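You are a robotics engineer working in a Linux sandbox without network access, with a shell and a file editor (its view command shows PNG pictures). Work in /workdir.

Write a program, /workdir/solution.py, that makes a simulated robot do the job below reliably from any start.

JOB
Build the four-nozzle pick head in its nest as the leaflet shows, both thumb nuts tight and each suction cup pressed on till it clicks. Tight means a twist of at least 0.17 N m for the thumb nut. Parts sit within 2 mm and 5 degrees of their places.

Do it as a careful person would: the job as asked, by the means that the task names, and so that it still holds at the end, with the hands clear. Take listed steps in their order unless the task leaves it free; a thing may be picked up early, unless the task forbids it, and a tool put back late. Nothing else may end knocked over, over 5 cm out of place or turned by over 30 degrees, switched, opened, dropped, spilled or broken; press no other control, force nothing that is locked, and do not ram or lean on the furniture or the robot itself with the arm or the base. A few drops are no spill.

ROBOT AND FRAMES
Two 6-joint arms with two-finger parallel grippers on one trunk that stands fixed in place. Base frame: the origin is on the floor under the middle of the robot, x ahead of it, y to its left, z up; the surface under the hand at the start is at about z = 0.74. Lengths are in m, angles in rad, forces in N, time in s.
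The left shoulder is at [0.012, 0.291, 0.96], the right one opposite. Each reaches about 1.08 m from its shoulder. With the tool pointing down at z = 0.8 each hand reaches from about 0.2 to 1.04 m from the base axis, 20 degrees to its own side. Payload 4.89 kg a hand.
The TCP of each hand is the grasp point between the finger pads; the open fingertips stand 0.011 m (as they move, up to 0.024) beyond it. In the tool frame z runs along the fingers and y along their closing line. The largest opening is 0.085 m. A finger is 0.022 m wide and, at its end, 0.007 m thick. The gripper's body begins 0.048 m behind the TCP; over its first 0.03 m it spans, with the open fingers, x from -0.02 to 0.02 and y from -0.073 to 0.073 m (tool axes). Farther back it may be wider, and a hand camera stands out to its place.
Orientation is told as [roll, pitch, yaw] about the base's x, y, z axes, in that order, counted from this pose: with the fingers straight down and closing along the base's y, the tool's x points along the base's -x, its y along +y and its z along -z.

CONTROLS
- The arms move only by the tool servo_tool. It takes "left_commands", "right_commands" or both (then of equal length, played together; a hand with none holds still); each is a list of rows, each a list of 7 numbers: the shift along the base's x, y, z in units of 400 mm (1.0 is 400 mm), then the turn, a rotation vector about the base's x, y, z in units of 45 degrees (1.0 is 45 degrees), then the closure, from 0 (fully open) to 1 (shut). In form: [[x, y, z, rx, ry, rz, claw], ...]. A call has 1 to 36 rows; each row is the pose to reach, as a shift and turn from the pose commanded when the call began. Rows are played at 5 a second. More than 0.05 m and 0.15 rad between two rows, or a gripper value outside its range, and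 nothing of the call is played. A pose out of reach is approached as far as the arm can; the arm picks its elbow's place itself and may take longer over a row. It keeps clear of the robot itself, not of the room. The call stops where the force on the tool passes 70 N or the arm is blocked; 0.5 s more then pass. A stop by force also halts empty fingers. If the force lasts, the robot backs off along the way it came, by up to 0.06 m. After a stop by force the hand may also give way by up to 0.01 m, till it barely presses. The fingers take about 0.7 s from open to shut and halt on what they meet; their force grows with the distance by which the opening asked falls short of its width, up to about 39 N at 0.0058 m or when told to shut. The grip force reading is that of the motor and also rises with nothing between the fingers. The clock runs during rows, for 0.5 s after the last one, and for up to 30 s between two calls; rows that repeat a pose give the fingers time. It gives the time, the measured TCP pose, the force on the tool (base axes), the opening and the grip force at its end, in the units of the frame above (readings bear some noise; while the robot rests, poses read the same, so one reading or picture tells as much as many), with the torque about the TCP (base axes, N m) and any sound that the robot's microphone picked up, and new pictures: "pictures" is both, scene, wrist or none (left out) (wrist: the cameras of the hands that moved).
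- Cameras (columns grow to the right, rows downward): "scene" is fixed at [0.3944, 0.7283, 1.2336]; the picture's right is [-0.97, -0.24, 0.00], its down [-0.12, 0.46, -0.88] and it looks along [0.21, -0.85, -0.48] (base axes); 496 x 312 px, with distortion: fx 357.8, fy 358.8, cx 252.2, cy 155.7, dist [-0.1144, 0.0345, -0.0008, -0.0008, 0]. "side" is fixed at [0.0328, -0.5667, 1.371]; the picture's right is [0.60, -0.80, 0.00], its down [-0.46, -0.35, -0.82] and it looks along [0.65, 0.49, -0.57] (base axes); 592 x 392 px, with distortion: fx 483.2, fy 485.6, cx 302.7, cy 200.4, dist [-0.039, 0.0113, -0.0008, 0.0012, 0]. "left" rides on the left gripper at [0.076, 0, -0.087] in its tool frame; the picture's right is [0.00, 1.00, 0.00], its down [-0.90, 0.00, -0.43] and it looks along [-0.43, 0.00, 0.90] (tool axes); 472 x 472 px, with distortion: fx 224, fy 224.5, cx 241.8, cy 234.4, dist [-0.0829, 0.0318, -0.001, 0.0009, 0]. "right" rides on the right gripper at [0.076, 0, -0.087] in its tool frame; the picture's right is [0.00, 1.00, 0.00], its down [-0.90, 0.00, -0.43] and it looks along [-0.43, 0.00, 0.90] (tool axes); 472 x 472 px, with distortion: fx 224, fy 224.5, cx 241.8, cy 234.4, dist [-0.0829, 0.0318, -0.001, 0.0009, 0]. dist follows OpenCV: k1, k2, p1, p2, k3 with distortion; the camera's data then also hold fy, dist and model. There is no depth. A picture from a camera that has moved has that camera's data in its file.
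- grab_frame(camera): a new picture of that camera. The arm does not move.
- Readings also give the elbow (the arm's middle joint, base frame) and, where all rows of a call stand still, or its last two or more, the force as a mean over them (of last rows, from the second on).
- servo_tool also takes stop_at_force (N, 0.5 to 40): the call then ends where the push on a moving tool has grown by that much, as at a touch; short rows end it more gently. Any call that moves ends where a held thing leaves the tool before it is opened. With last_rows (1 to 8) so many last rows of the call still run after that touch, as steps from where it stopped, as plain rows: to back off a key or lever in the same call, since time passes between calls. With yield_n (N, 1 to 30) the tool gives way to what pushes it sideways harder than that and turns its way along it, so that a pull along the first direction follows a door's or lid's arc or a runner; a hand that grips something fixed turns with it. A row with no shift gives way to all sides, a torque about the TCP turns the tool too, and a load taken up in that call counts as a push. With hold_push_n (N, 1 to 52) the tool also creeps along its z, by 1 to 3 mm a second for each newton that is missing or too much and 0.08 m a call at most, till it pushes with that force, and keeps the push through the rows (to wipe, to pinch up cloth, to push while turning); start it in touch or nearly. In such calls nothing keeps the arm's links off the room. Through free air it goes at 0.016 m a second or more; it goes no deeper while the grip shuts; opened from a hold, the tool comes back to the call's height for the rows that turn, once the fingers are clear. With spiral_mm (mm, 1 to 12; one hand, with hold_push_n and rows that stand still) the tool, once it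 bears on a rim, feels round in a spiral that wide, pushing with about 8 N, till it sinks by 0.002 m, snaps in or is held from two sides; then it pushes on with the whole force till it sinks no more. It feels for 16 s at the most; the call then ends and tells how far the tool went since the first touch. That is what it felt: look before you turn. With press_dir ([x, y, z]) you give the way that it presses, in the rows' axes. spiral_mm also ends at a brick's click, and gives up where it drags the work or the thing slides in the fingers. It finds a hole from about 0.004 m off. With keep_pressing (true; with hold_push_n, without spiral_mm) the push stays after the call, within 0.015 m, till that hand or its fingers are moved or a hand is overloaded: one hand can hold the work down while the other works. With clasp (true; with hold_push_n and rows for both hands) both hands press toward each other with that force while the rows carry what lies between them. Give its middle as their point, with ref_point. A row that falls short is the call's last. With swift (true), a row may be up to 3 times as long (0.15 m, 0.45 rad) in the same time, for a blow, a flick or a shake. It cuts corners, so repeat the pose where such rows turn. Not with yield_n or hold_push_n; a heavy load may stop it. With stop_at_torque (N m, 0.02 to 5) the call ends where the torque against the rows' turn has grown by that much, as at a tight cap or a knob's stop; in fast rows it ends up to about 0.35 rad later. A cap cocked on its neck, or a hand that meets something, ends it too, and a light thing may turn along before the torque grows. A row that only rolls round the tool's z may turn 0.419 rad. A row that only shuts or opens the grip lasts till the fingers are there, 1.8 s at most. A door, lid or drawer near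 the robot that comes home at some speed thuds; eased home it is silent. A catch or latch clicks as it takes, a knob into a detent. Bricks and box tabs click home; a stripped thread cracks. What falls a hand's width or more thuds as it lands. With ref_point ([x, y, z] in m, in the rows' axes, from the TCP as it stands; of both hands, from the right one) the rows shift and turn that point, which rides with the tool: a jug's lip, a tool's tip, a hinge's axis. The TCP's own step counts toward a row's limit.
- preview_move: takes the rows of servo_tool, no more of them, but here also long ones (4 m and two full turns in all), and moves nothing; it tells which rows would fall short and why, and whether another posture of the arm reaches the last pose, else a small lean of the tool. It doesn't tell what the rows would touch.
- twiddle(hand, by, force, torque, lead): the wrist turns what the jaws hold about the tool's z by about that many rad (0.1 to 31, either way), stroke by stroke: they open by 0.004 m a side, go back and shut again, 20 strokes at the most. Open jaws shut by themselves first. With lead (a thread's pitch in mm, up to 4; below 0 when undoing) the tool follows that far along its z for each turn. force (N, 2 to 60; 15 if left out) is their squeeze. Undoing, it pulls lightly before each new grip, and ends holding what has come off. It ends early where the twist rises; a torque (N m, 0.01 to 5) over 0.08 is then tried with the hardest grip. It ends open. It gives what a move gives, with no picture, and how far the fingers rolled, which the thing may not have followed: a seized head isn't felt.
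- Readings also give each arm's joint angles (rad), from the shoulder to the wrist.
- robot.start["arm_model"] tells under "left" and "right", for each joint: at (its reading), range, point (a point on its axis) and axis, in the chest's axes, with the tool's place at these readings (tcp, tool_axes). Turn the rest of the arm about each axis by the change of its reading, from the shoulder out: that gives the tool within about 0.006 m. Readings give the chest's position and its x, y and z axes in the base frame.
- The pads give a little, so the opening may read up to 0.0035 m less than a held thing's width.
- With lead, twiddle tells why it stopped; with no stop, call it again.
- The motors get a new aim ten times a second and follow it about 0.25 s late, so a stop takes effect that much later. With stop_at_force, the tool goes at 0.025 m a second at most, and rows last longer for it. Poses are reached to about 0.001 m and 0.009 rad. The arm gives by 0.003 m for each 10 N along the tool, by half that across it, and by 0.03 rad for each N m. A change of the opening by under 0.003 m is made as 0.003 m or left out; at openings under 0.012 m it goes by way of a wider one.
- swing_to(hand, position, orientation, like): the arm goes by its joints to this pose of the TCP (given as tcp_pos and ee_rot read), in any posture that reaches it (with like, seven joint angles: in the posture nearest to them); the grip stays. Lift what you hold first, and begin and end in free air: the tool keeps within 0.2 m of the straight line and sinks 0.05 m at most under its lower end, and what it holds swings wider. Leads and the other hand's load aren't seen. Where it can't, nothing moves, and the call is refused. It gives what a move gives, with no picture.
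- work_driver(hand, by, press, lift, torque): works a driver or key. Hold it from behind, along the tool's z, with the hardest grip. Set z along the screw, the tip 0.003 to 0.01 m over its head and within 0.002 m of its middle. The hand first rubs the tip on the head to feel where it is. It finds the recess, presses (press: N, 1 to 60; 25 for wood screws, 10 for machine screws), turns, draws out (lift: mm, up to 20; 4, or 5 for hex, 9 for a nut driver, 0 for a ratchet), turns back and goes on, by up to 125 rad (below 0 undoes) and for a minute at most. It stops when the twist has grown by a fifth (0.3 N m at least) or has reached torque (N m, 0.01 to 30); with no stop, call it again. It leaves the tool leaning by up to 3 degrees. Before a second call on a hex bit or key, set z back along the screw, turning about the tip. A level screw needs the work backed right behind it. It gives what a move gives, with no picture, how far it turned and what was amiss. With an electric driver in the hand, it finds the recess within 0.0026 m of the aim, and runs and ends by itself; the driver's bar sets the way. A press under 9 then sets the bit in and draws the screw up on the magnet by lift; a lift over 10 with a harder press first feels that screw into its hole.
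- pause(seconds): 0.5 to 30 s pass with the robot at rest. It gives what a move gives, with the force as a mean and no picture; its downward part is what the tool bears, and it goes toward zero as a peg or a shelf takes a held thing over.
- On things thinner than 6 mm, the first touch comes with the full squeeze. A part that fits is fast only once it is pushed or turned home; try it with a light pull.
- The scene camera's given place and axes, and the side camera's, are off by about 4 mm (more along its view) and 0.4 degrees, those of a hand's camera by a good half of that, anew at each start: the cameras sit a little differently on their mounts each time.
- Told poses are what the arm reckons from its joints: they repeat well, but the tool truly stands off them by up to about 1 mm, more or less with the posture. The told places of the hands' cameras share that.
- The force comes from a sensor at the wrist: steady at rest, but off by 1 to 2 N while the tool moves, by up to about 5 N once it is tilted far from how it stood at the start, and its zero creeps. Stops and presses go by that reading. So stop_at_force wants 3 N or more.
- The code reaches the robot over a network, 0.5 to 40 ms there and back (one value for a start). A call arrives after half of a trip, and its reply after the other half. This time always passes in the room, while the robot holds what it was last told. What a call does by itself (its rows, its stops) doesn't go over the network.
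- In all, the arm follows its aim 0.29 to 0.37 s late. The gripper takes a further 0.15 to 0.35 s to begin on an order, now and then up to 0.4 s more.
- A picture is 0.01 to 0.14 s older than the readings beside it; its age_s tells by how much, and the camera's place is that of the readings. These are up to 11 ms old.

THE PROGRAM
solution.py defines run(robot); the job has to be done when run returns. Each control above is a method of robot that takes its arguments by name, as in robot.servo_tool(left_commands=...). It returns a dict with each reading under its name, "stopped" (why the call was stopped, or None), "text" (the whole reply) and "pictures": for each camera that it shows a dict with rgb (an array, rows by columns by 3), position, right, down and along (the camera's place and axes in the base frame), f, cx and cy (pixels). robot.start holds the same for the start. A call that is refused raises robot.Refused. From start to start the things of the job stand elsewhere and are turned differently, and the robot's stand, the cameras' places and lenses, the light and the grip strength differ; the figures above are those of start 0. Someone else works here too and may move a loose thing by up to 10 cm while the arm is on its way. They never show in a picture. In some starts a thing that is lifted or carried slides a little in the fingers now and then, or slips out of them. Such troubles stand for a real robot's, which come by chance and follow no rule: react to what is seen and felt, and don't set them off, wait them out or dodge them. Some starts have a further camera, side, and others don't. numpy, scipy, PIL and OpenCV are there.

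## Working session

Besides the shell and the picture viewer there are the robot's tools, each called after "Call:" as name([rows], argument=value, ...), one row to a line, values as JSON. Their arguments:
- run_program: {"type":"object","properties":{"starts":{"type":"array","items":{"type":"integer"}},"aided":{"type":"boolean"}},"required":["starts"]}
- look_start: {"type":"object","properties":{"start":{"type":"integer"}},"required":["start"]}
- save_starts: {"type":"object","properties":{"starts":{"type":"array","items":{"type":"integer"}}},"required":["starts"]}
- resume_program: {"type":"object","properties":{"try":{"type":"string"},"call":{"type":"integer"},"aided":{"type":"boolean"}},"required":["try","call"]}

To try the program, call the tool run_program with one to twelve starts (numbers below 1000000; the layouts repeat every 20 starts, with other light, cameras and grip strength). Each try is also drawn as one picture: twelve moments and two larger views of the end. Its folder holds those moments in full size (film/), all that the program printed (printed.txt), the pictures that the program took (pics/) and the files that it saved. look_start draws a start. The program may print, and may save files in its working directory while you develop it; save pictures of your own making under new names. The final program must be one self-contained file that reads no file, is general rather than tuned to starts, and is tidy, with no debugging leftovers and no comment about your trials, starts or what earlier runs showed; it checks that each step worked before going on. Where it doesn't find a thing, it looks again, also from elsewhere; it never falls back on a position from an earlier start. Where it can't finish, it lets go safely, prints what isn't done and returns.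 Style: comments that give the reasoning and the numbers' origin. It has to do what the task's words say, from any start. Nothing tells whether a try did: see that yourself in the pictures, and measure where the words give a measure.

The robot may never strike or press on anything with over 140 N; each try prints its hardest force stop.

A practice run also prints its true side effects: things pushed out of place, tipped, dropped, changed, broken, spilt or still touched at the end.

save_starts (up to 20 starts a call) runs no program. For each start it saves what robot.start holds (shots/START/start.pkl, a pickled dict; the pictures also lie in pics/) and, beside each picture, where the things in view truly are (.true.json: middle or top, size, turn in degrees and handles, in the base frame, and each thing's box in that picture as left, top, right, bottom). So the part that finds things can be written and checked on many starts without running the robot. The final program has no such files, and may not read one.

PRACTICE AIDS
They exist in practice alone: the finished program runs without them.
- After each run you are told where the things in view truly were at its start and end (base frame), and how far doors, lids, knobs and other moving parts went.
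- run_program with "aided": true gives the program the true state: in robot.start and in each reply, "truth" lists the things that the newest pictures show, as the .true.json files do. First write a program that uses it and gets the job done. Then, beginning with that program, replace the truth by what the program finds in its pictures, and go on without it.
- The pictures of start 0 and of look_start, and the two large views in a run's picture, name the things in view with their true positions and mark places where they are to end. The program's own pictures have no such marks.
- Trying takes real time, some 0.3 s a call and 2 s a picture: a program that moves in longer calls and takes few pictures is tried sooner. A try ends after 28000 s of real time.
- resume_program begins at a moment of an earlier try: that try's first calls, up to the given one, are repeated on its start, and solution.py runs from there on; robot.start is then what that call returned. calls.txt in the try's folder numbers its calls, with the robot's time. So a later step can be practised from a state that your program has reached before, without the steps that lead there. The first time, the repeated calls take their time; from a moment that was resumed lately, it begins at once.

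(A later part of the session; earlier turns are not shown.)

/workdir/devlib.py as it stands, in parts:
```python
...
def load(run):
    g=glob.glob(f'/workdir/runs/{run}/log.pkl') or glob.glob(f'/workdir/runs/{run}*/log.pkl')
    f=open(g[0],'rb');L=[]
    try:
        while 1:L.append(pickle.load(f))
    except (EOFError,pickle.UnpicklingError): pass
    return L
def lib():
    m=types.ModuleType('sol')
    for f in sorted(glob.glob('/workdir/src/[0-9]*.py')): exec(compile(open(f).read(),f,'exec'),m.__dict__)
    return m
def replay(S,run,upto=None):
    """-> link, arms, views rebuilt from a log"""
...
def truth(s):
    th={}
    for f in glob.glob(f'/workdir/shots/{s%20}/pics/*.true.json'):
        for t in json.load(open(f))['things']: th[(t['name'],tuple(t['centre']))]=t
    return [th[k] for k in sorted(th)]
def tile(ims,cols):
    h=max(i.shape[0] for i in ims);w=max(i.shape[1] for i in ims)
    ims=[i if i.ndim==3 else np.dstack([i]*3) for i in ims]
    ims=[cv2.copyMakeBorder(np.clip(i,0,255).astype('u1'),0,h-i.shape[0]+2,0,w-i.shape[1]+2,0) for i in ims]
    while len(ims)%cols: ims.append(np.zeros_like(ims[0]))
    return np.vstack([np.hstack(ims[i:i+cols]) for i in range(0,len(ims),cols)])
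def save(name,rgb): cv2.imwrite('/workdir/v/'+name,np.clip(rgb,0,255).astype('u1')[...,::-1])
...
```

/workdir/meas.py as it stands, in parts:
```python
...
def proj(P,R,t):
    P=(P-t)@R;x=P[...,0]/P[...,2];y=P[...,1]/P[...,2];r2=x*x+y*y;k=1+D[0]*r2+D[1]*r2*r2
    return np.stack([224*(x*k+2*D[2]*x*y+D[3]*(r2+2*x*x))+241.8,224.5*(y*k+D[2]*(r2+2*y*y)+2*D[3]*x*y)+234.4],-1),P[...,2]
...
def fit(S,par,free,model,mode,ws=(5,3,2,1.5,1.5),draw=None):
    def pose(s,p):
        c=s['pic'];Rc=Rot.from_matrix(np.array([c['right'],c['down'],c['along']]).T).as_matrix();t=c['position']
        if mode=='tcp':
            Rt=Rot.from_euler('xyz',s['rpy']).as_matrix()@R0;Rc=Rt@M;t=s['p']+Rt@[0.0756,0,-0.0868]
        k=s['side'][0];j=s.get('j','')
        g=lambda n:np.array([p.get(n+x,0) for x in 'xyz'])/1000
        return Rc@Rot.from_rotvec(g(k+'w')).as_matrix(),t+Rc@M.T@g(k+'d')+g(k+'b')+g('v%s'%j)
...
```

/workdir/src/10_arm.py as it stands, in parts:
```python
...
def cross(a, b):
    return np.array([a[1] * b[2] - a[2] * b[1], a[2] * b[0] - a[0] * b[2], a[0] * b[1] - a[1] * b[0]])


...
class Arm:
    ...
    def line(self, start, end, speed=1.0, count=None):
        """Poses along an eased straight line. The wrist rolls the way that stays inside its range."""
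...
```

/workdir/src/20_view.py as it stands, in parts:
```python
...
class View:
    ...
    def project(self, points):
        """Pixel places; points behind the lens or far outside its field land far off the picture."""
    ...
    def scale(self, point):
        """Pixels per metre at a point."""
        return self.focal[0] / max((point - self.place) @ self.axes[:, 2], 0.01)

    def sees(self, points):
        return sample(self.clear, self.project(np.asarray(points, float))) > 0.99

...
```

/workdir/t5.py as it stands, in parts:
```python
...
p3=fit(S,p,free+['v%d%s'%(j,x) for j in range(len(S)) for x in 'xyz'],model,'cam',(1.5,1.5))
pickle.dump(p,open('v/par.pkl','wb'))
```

View /workdir/v/a.png

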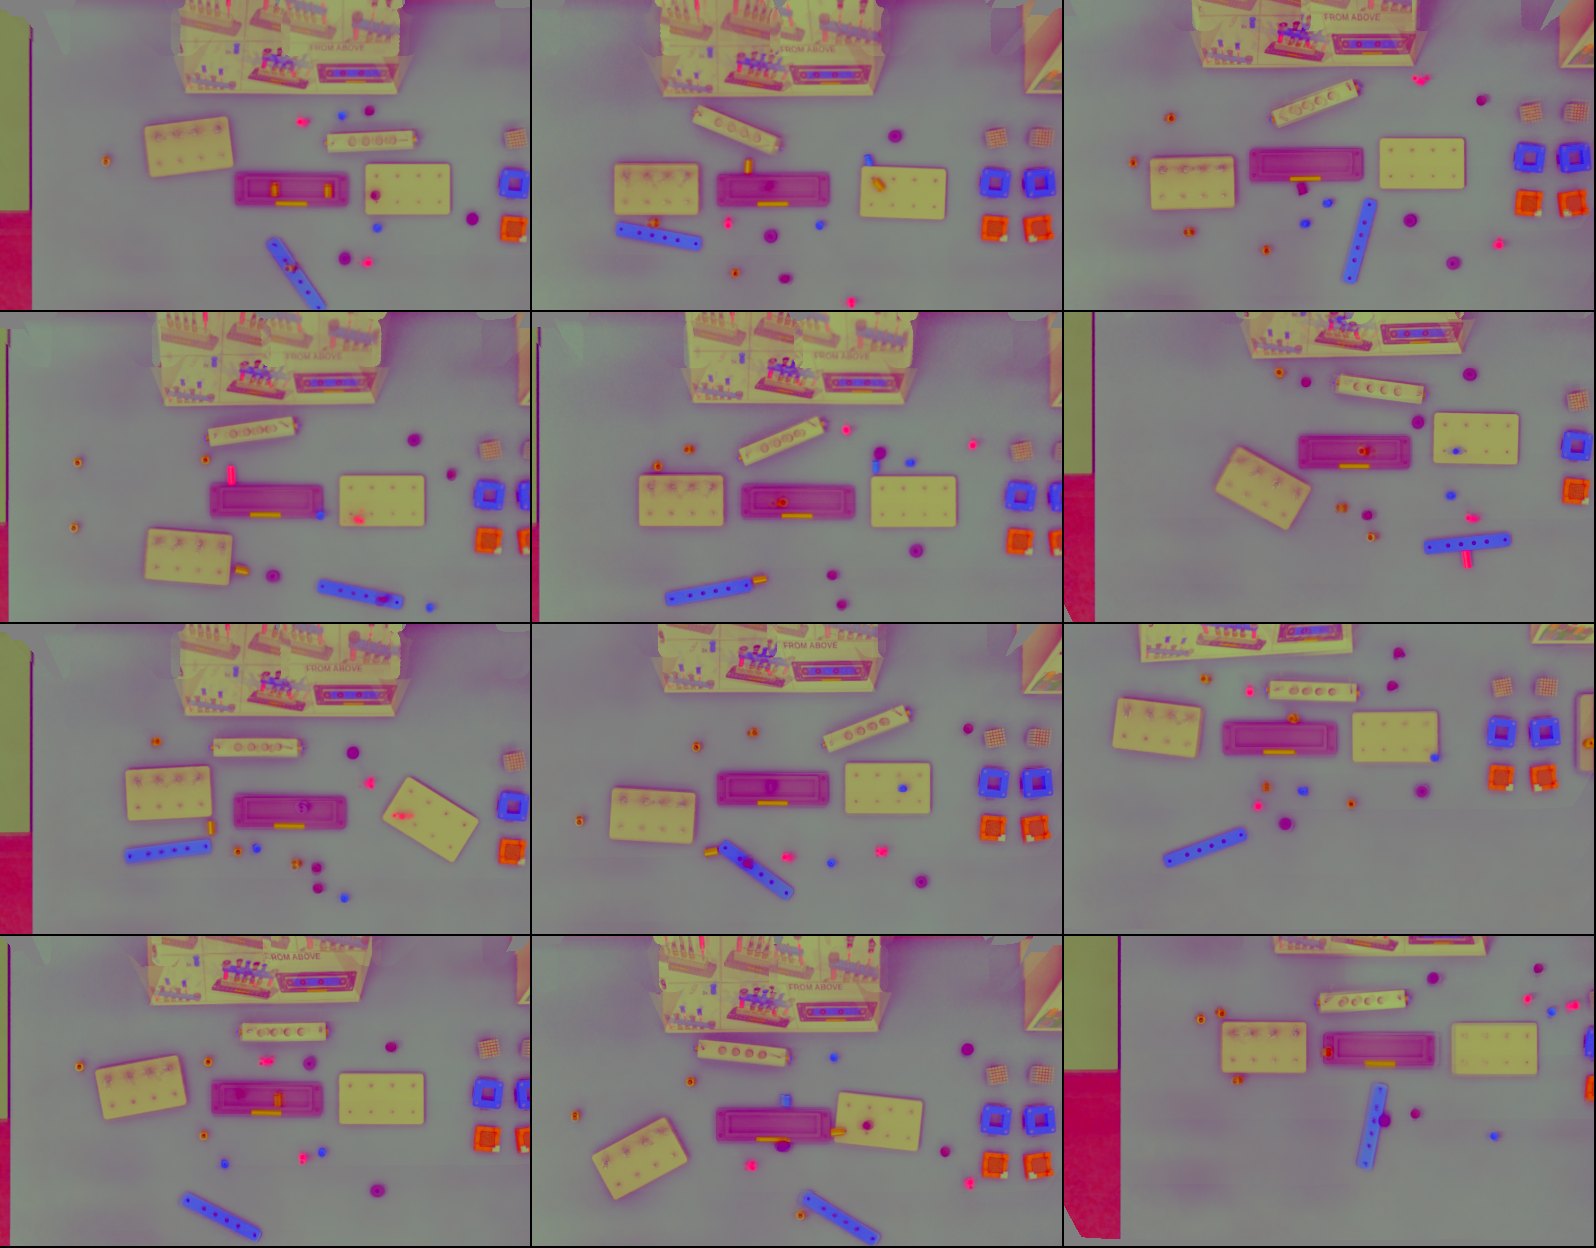

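```bash
cd /workdir && cat > t1.py <<'EOF'
from devlib import *
S=lib(); ims=[]
for s,c in ((1,(0.605,-0.055,.76)),(6,(0.607,-0.09,.755)),(8,(0.655,-0.02,.755)),(14,(0.655,0.03,.76)),(15,(0.575,-0.045,.755)),(3,(0.40,-0.245,.757))):
    link,arms,views=replay(S,f'006_start{s}')
    c=np.array(c); vs=sorted([v for v in views if v.sees(c)],key=lambda v:-v.scale(c))[:7]
    for v in vs:
        u=v.project(c); k=v.scale(c); h=0.04*k
        M=np.array([[2*h/220,0,u[0]-h],[0,2*h/220,u[1]-h]])
        im=cv2.warpAffine(v.rgb,M,(220,220),flags=cv2.INTER_CUBIC|cv2.WARP_INVERSE_MAP)
        ims.append(np.clip(im/np.median(v.rgb[v.clear>0],0)*230,0,255))
        l=cv2.warpAffine(v.light,M,(220,220),flags=cv2.INTER_CUBIC|cv2.WARP_INVERSE_MAP)
    print(s,np.percentile(l[60:160,60:160],[2,10,25,50,75]))
save('a.png',tile(ims,7))
EOF
python3 t1.py
```

```text
Traceback (most recent call last):
  File "/workdir/t1.py", line 5, in <module>
    c=np.array(c); vs=sorted([v for v in views if v.sees(c)],key=lambda v:-v.scale(c))[:7]
                                                  ~~~~~~^^^
  File "/workdir/src/20_view.py", line 69, in sees
    return sample(self.clear, self.project(np.asarray(points, float))) > 0.99
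           ~~~~~~^^^^^^^^^^^^^^^^^^^^^^^^^^^^^^^^^^^^^^^^^^^^^^^^^^^^^
  File "/workdir/src/20_view.py", line 18, in sample
    return values.reshape(-1, *image.shape[2:])[:len(flat)].reshape(*uv.shape[:-1], *image.shape[2:])
           ~~~~~~~~~~~~~~~~~~~~~~~~~~~~~~~~~~~~~~~~~~~~~~~~~~~~~~~~^^^^^^^^^^^^^^^^^^^^^^^^^^^^^^^^^^
TypeError: reshape() takes exactly 1 argument (0 given)
```

View /workdir/v/a.png

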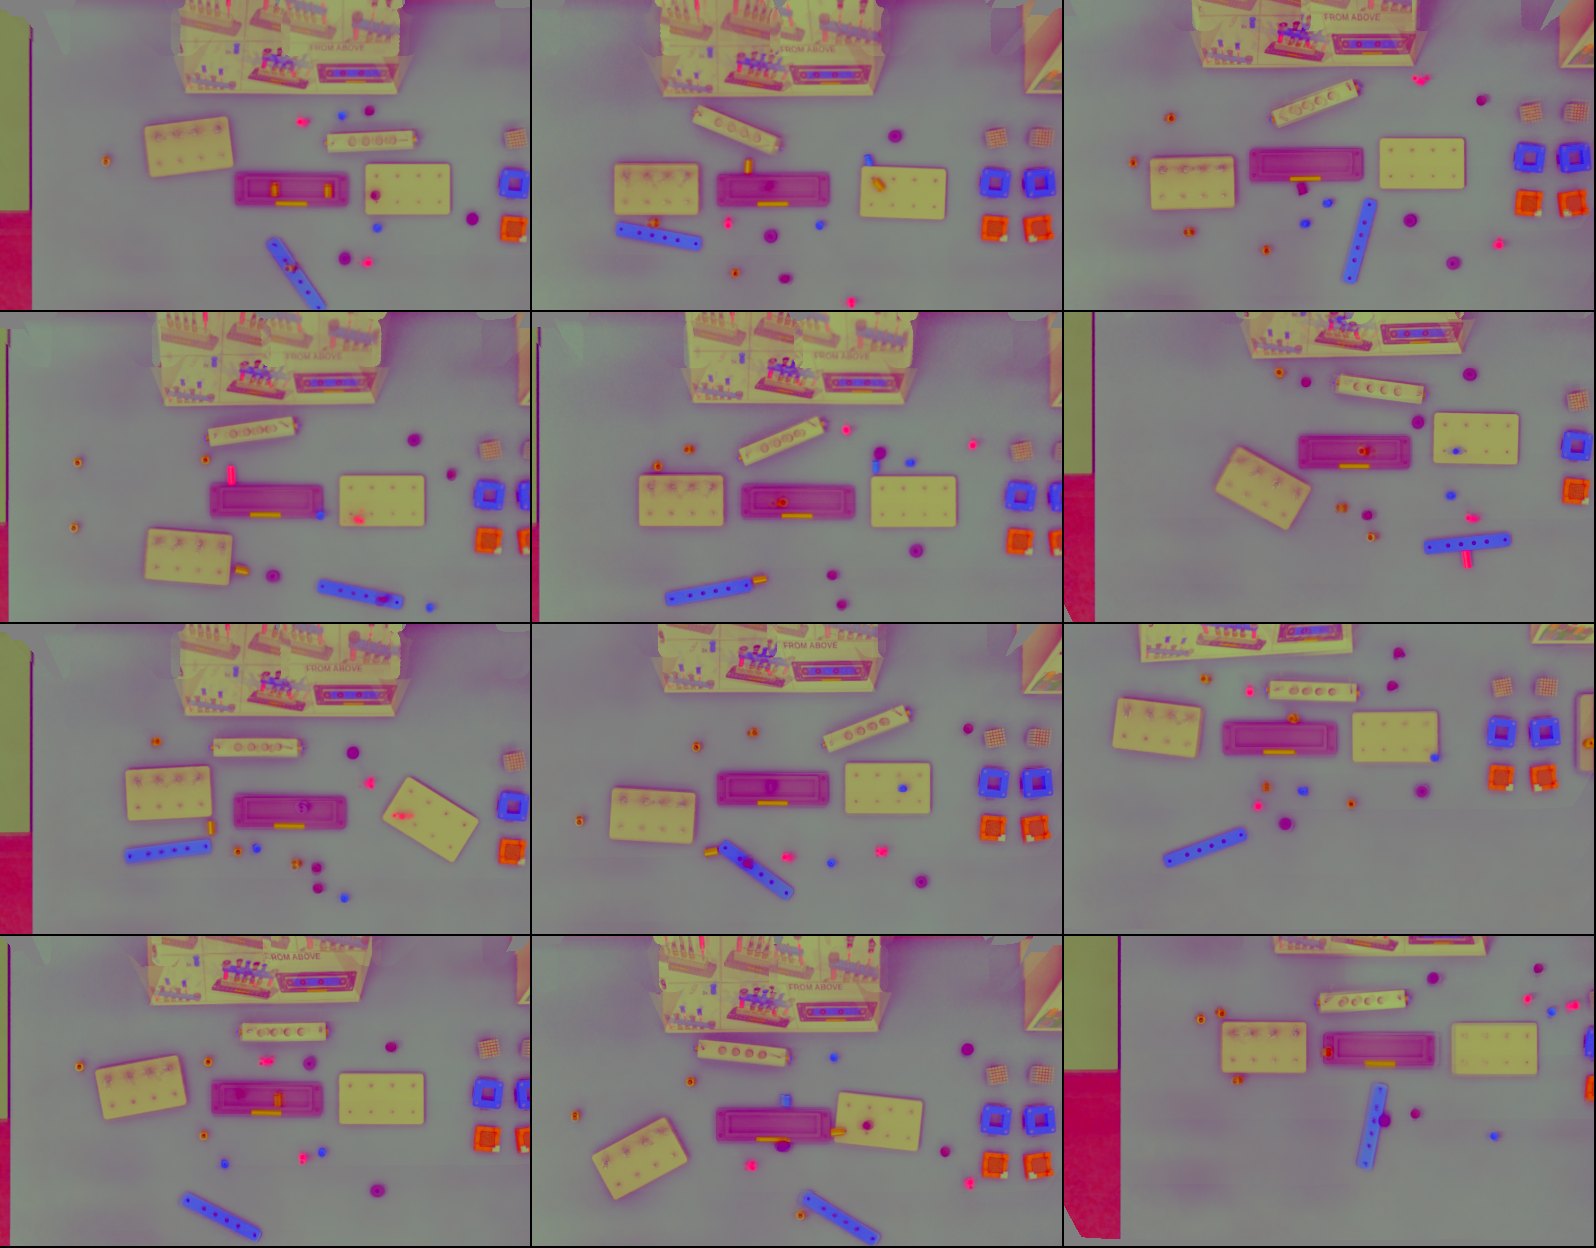

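```bash
cd /workdir && sed -i 's/\.reshape(\*uv.shape\[:-1\], \*image.shape\[2:\])/.reshape(uv.shape[:-1] + image.shape[2:])/' src/20_view.py && python3 t1.py && echo ok
```

```text
1 [-1.6722 -1.3409 -1.1046 -0.9512 -0.5345]
6 [-2.2736 -1.6308 -1.2351 -1.1205 -1.003 ]
8 [-1.4418 -1.2277 -1.0978 -0.961  -0.9193]
14 [-1.8058 -1.438  -1.0797 -0.9058 -0.8149]
15 [-1.6794 -1.307  -1.127  -0.9929 -0.2777]
3 [-1.4951 -1.3613 -1.1058 -0.7832 -0.5128]
ok
```

View /workdir/v/a.png

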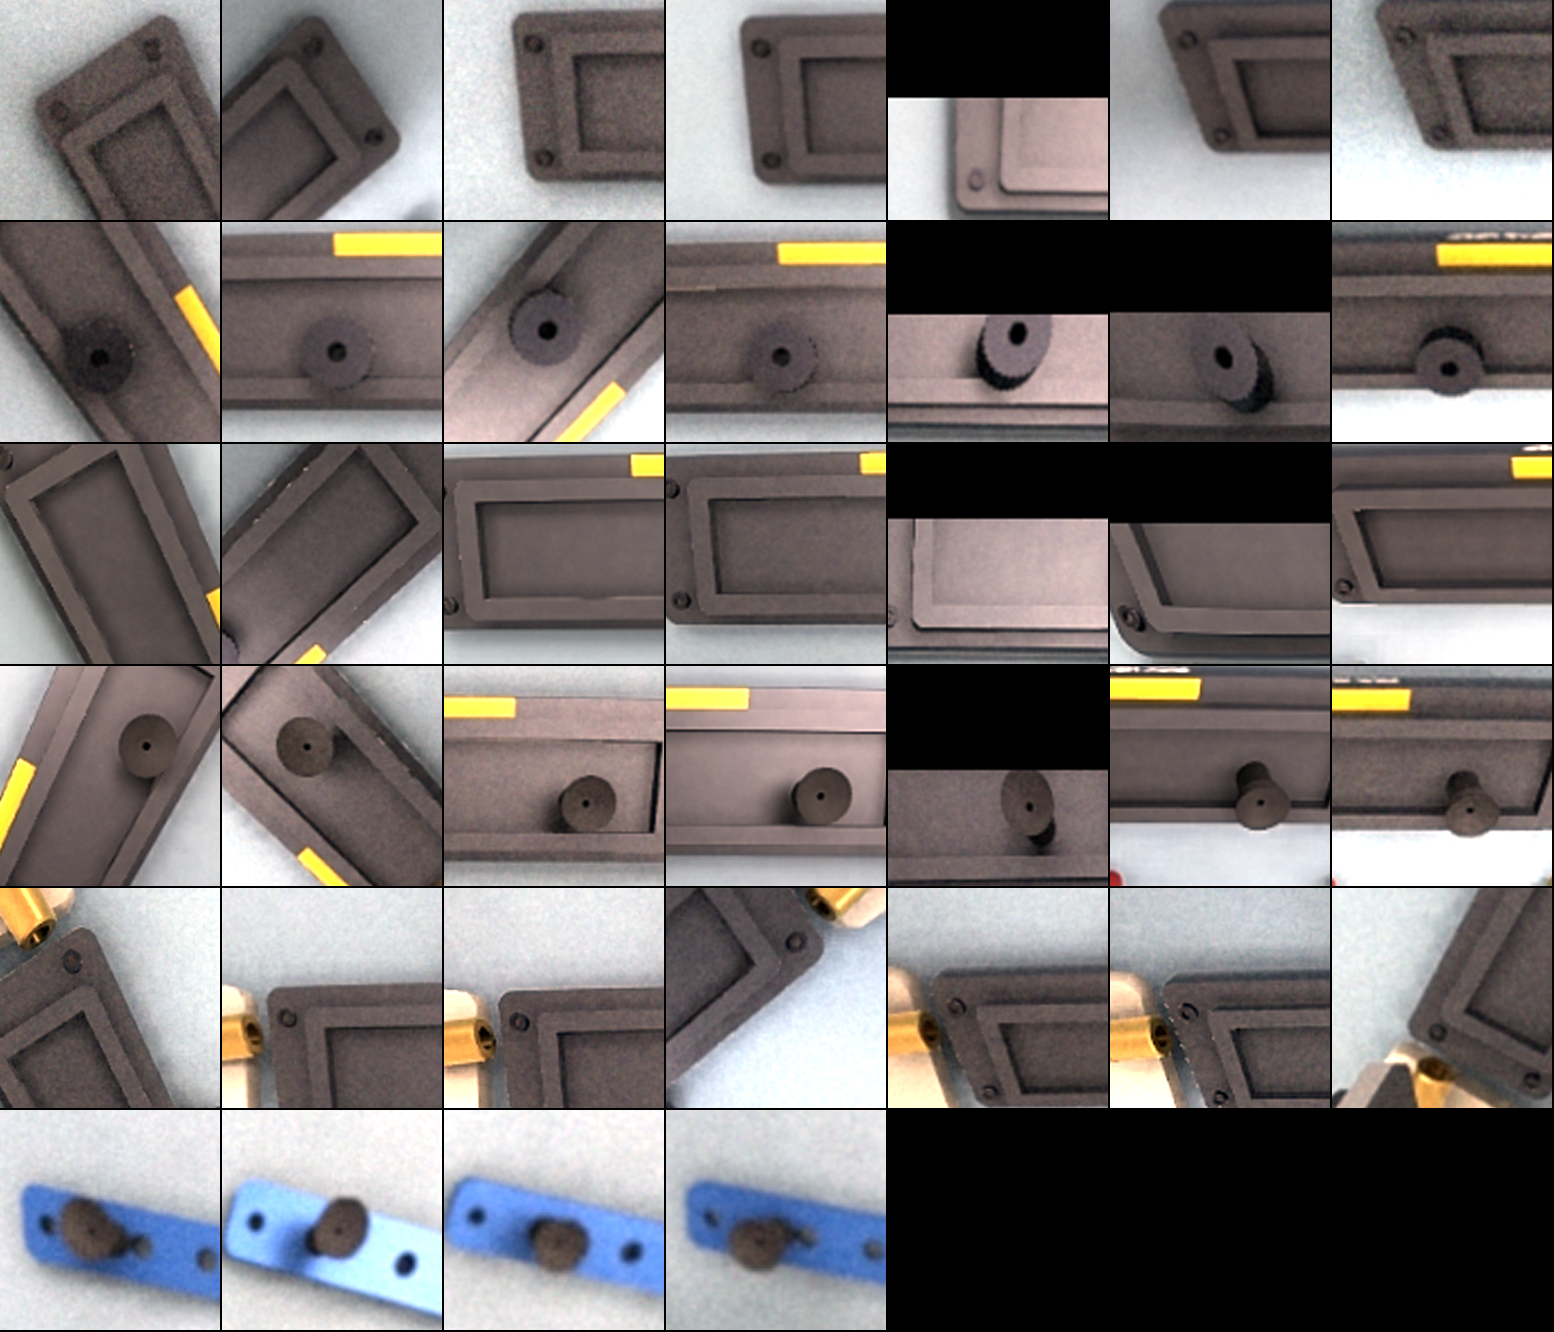

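```bash
cd /workdir && cat > t1.py <<'EOF'
from devlib import *
for s in range(20):
    print(s,[(t['name'][:7],int(t['size'][0]*1000),t['tilt'],t['centre'][2],t['foot_top_z'][0]) for t in truth(s) if (t['tilt']>0 or t['foot_top_z'][0]>0.7405) and not (t['name'].startswith('nozzle') and t['tilt']<=1)])
S=pickle.load(open('runs/003_start0/shots.pkl','rb'))
save('a.png',tile([cv2.resize(s['pic']['rgb'][::-1,::-1][150:472,60:412],None,fx=1.1,fy=1.1) for s in S[9:]],4))
print(len(S),[ (i,s.get('tag'),s['side']) for i,s in enumerate(S)])
EOF
python3 t1.py
```

```text
0 [('guide b', 16, 0, 0.761, 0.748), ('guide b', 16, 90, 0.758, 0.747), ('guide b', 16, 90, 0.758, 0.747), ('suction', 20, 0, 0.76, 0.75)]
1 [('guide b', 16, 90, 0.758, 0.747), ('guide b', 16, 90, 0.748, 0.737), ('suction', 20, 0, 0.761, 0.75), ('suction', 16, 87, 0.747, 0.735)]
2 [('suction', 20, 81, 0.748, 0.734)]
3 [('guide b', 16, 90, 0.748, 0.738), ('spacer ', 14, 0, 0.767, 0.75), ('spacer ', 14, 90, 0.747, 0.738), ('suction', 20, 0, 0.759, 0.748), ('suction', 16, 0, 0.761, 0.75)]
4 [('guide b', 16, 90, 0.748, 0.737), ('guide b', 16, 0, 0.763, 0.75), ('suction', 16, 87, 0.747, 0.737)]
5 [('guide b', 16, 0, 0.763, 0.75), ('spacer ', 14, 90, 0.747, 0.739), ('suction', 16, 0, 0.76, 0.75)]
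6 [('guide b', 16, 90, 0.748, 0.738), ('spacer ', 14, 0, 0.767, 0.75)]
7 [('guide b', 16, 0, 0.761, 0.748)]
8 [('guide b', 16, 90, 0.748, 0.737), ('suction', 20, 0, 0.759, 0.748), ('suction', 16, 0, 0.76, 0.75)]
9 []
10 [('suction', 20, 0, 0.761, 0.75), ('suction', 20, 0, 0.76, 0.75)]
11 [('suction', 16, 0, 0.76, 0.75)]
12 [('guide b', 16, 0, 0.763, 0.75)]
13 [('suction', 16, 0, 0.761, 0.75)]
14 [('guide b', 16, 90, 0.758, 0.747), ('suction', 20, 0, 0.761, 0.75)]
15 [('guide b', 16, 90, 0.758, 0.748), ('suction', 20, 0, 0.76, 0.75), ('suction', 16, 87, 0.747, 0.735)]
16 [('guide b', 16, 0, 0.763, 0.75)]
17 [('suction', 16, 0, 0.761, 0.75)]
18 [('spacer ', 14, 0, 0.767, 0.75), ('suction', 20, 0, 0.761, 0.75)]
19 [('suction', 20, 0, 0.759, 0.748), ('suction', 16, 0, 0.76, 0.75)]
20 [(0, 'cal', 'left'), (1, 'cal', 'left'), (2, 'cal', 'left'), (3, 'cal', 'left'), (4, 'cal', 'left'), (5, 'cal', 'left'), (6, 'cal', 'left'), (7, 'cal', 'left'), (8, 'cal', 'left'), (9, 'bush', 'left'), (10, 'shaft', 'left'), (11, 'sleeve', 'left'), (12, 'bluecup', 'left'), (13, 'blackcup', 'left'), (14, 'stud', 'left'), (15, 'nest', 'left'), (16, 'leaf', 'left'), (17, 'leaf', 'left'), (18, 'leaf', 'left'), (19, 'leaf', 'left')]
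```

View /workdir/v/a.png

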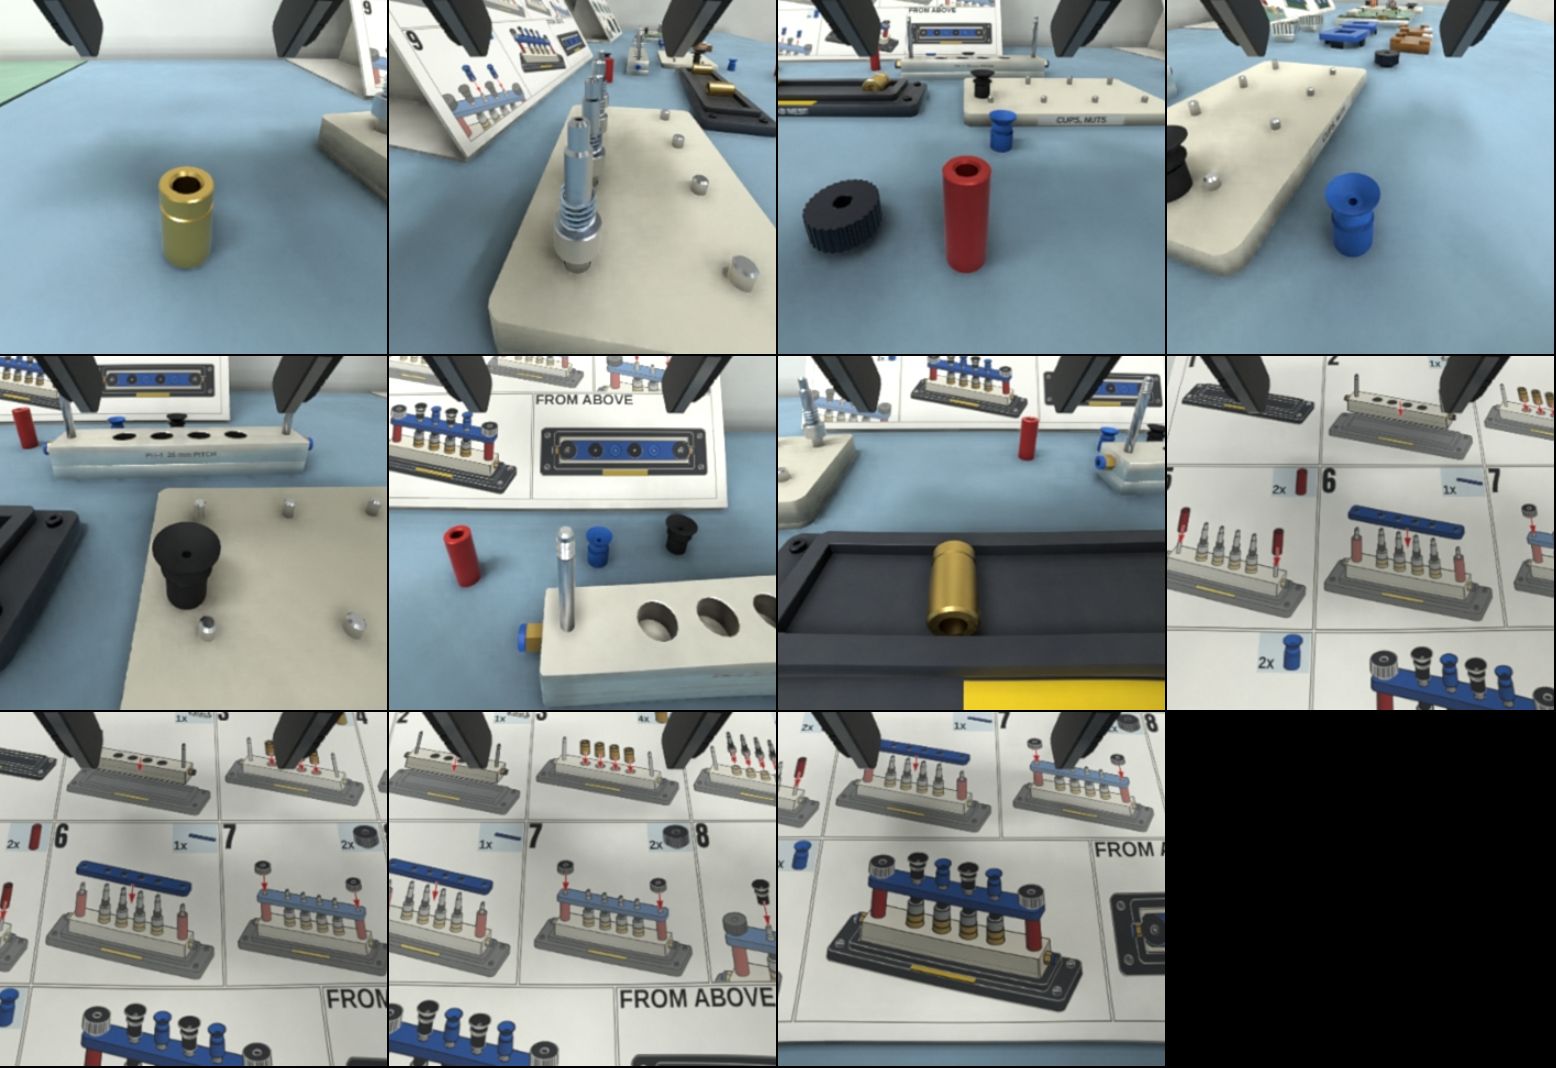

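```bash
cd /workdir && python3 -c "
import pickle;print({k:round(v,2) for k,v in pickle.load(open('v/par.pkl','rb')).items()})"
cat > t1.py <<'EOF'
from devlib import *
import meas
from scipy.spatial.transform import Rotation as Rot
p=pickle.load(open('v/par.pkl','rb'))
S=pickle.load(open('runs/003_start0/shots.pkl','rb'))
def pose(s):
    c=s['pic'];Rc=Rot.from_matrix(np.array([c['right'],c['down'],c['along']]).T).as_matrix();t=c['position']
    g=lambda n:np.array([p.get(n+x,0) for x in 'xyz'])/1000
    return Rc@Rot.from_rotvec(g('lw')).as_matrix(),t+Rc@meas.M.T@g('ld')
ims=[]
for i,c,H in((9,(0.659,0.308,0.74),30),(10,(0.706,0.210,0.744),70),(12,(0.527,-0.230,0.74),30),(13,(0.592,-0.223,0.75),30),(11,(0.457,-0.209,0.74),40)):
    R,t=pose(S[i]); c=np.array(c); d=c-t; d[2]=0; d/=np.linalg.norm(d); side=np.cross(d,[0,0,1.])
    k=12
    a,h=np.meshgrid(np.arange(-13*k,13*k)/k,np.arange(70*k,-8*k,-1)/k)
    P=c+(a[...,None]*side+h[...,None]*np.array([0,0,1.]))/1000
    uv=meas.proj(P,R,t)[0].astype('f')
    im=cv2.remap(S[i]['pic']['rgb'],uv[...,0],uv[...,1],cv2.INTER_CUBIC)
    im=(255*(im/255.)**0.7).astype('u1').copy()
    for z in range(0,70,5):
        cv2.line(im,(0,(70-z)*k),(30,(70-z)*k),(255,0,0),1);cv2.putText(im,str(z),(32,(70-z)*k+4),0,.45,(255,0,0),1)
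    for x in range(-12,13,2): cv2.line(im,((13+x)*k,76*k),((13+x)*k,78*k-(x%4==2)*10),(255,0,0),1)
    ims.append(im); print(np.degrees(np.arctan2(t[2]-c[2]-H/2000,np.linalg.norm((t-c)[:2]))))
save('a.png',tile(ims,5))
EOF
python3 t1.py
```

```text
{'nx': np.float64(603.07), 'ny': np.float64(-59.99), 'na': np.float64(-89.87), 'lw': np.float64(30.33), 'l0': np.float64(-29.96), 'l1': np.float64(-22.65), 'lz': np.float64(750.64), 'ow': np.float64(112.11), 'o0': -31, 'o1': np.float64(33.0), 'oz': np.float64(748.87), 'pw': np.float64(86.04), 'p0': np.float64(-14.32), 'p1': np.float64(20.71), 'pz': np.float64(756.2), 'bx': np.float64(701.95), 'by': np.float64(-218.45), 'ba': np.float64(92.55), 'bw': np.float64(85.99), 'bd': np.float64(17.03), 'bz': np.float64(764.03), 'hr': np.float64(7.79), 'hp': 26, 'rx': np.float64(606.54), 'ry': np.float64(-272.53), 'ra': np.float64(-89.94), 'rw': np.float64(80.25), 'rd': np.float64(50.04), 'rz': np.float64(750.26), 'kx': np.float64(431.43), 'ky': np.float64(-70.45), 'ka': np.float64(-145.15), 'kw': np.float64(85.89), 'kd': np.float64(12.96), 'kz': np.float64(747.93), 'kr': np.float64(4.26), 'kr2': np.float64(3.23), 'ks': np.float64(76.17), 'lwx': np.float64(1.74), 'lwy': np.float64(1.71), 'lwz': np.float64(-2.85), 'ldx': np.float64(-1.03), 'ldy': np.float64(0.29), 'ldz': np.float64(1.07)}
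44.89211922921953
44.592733187695316
49.264515955553804
49.339067153312314
44.09397901782349
```

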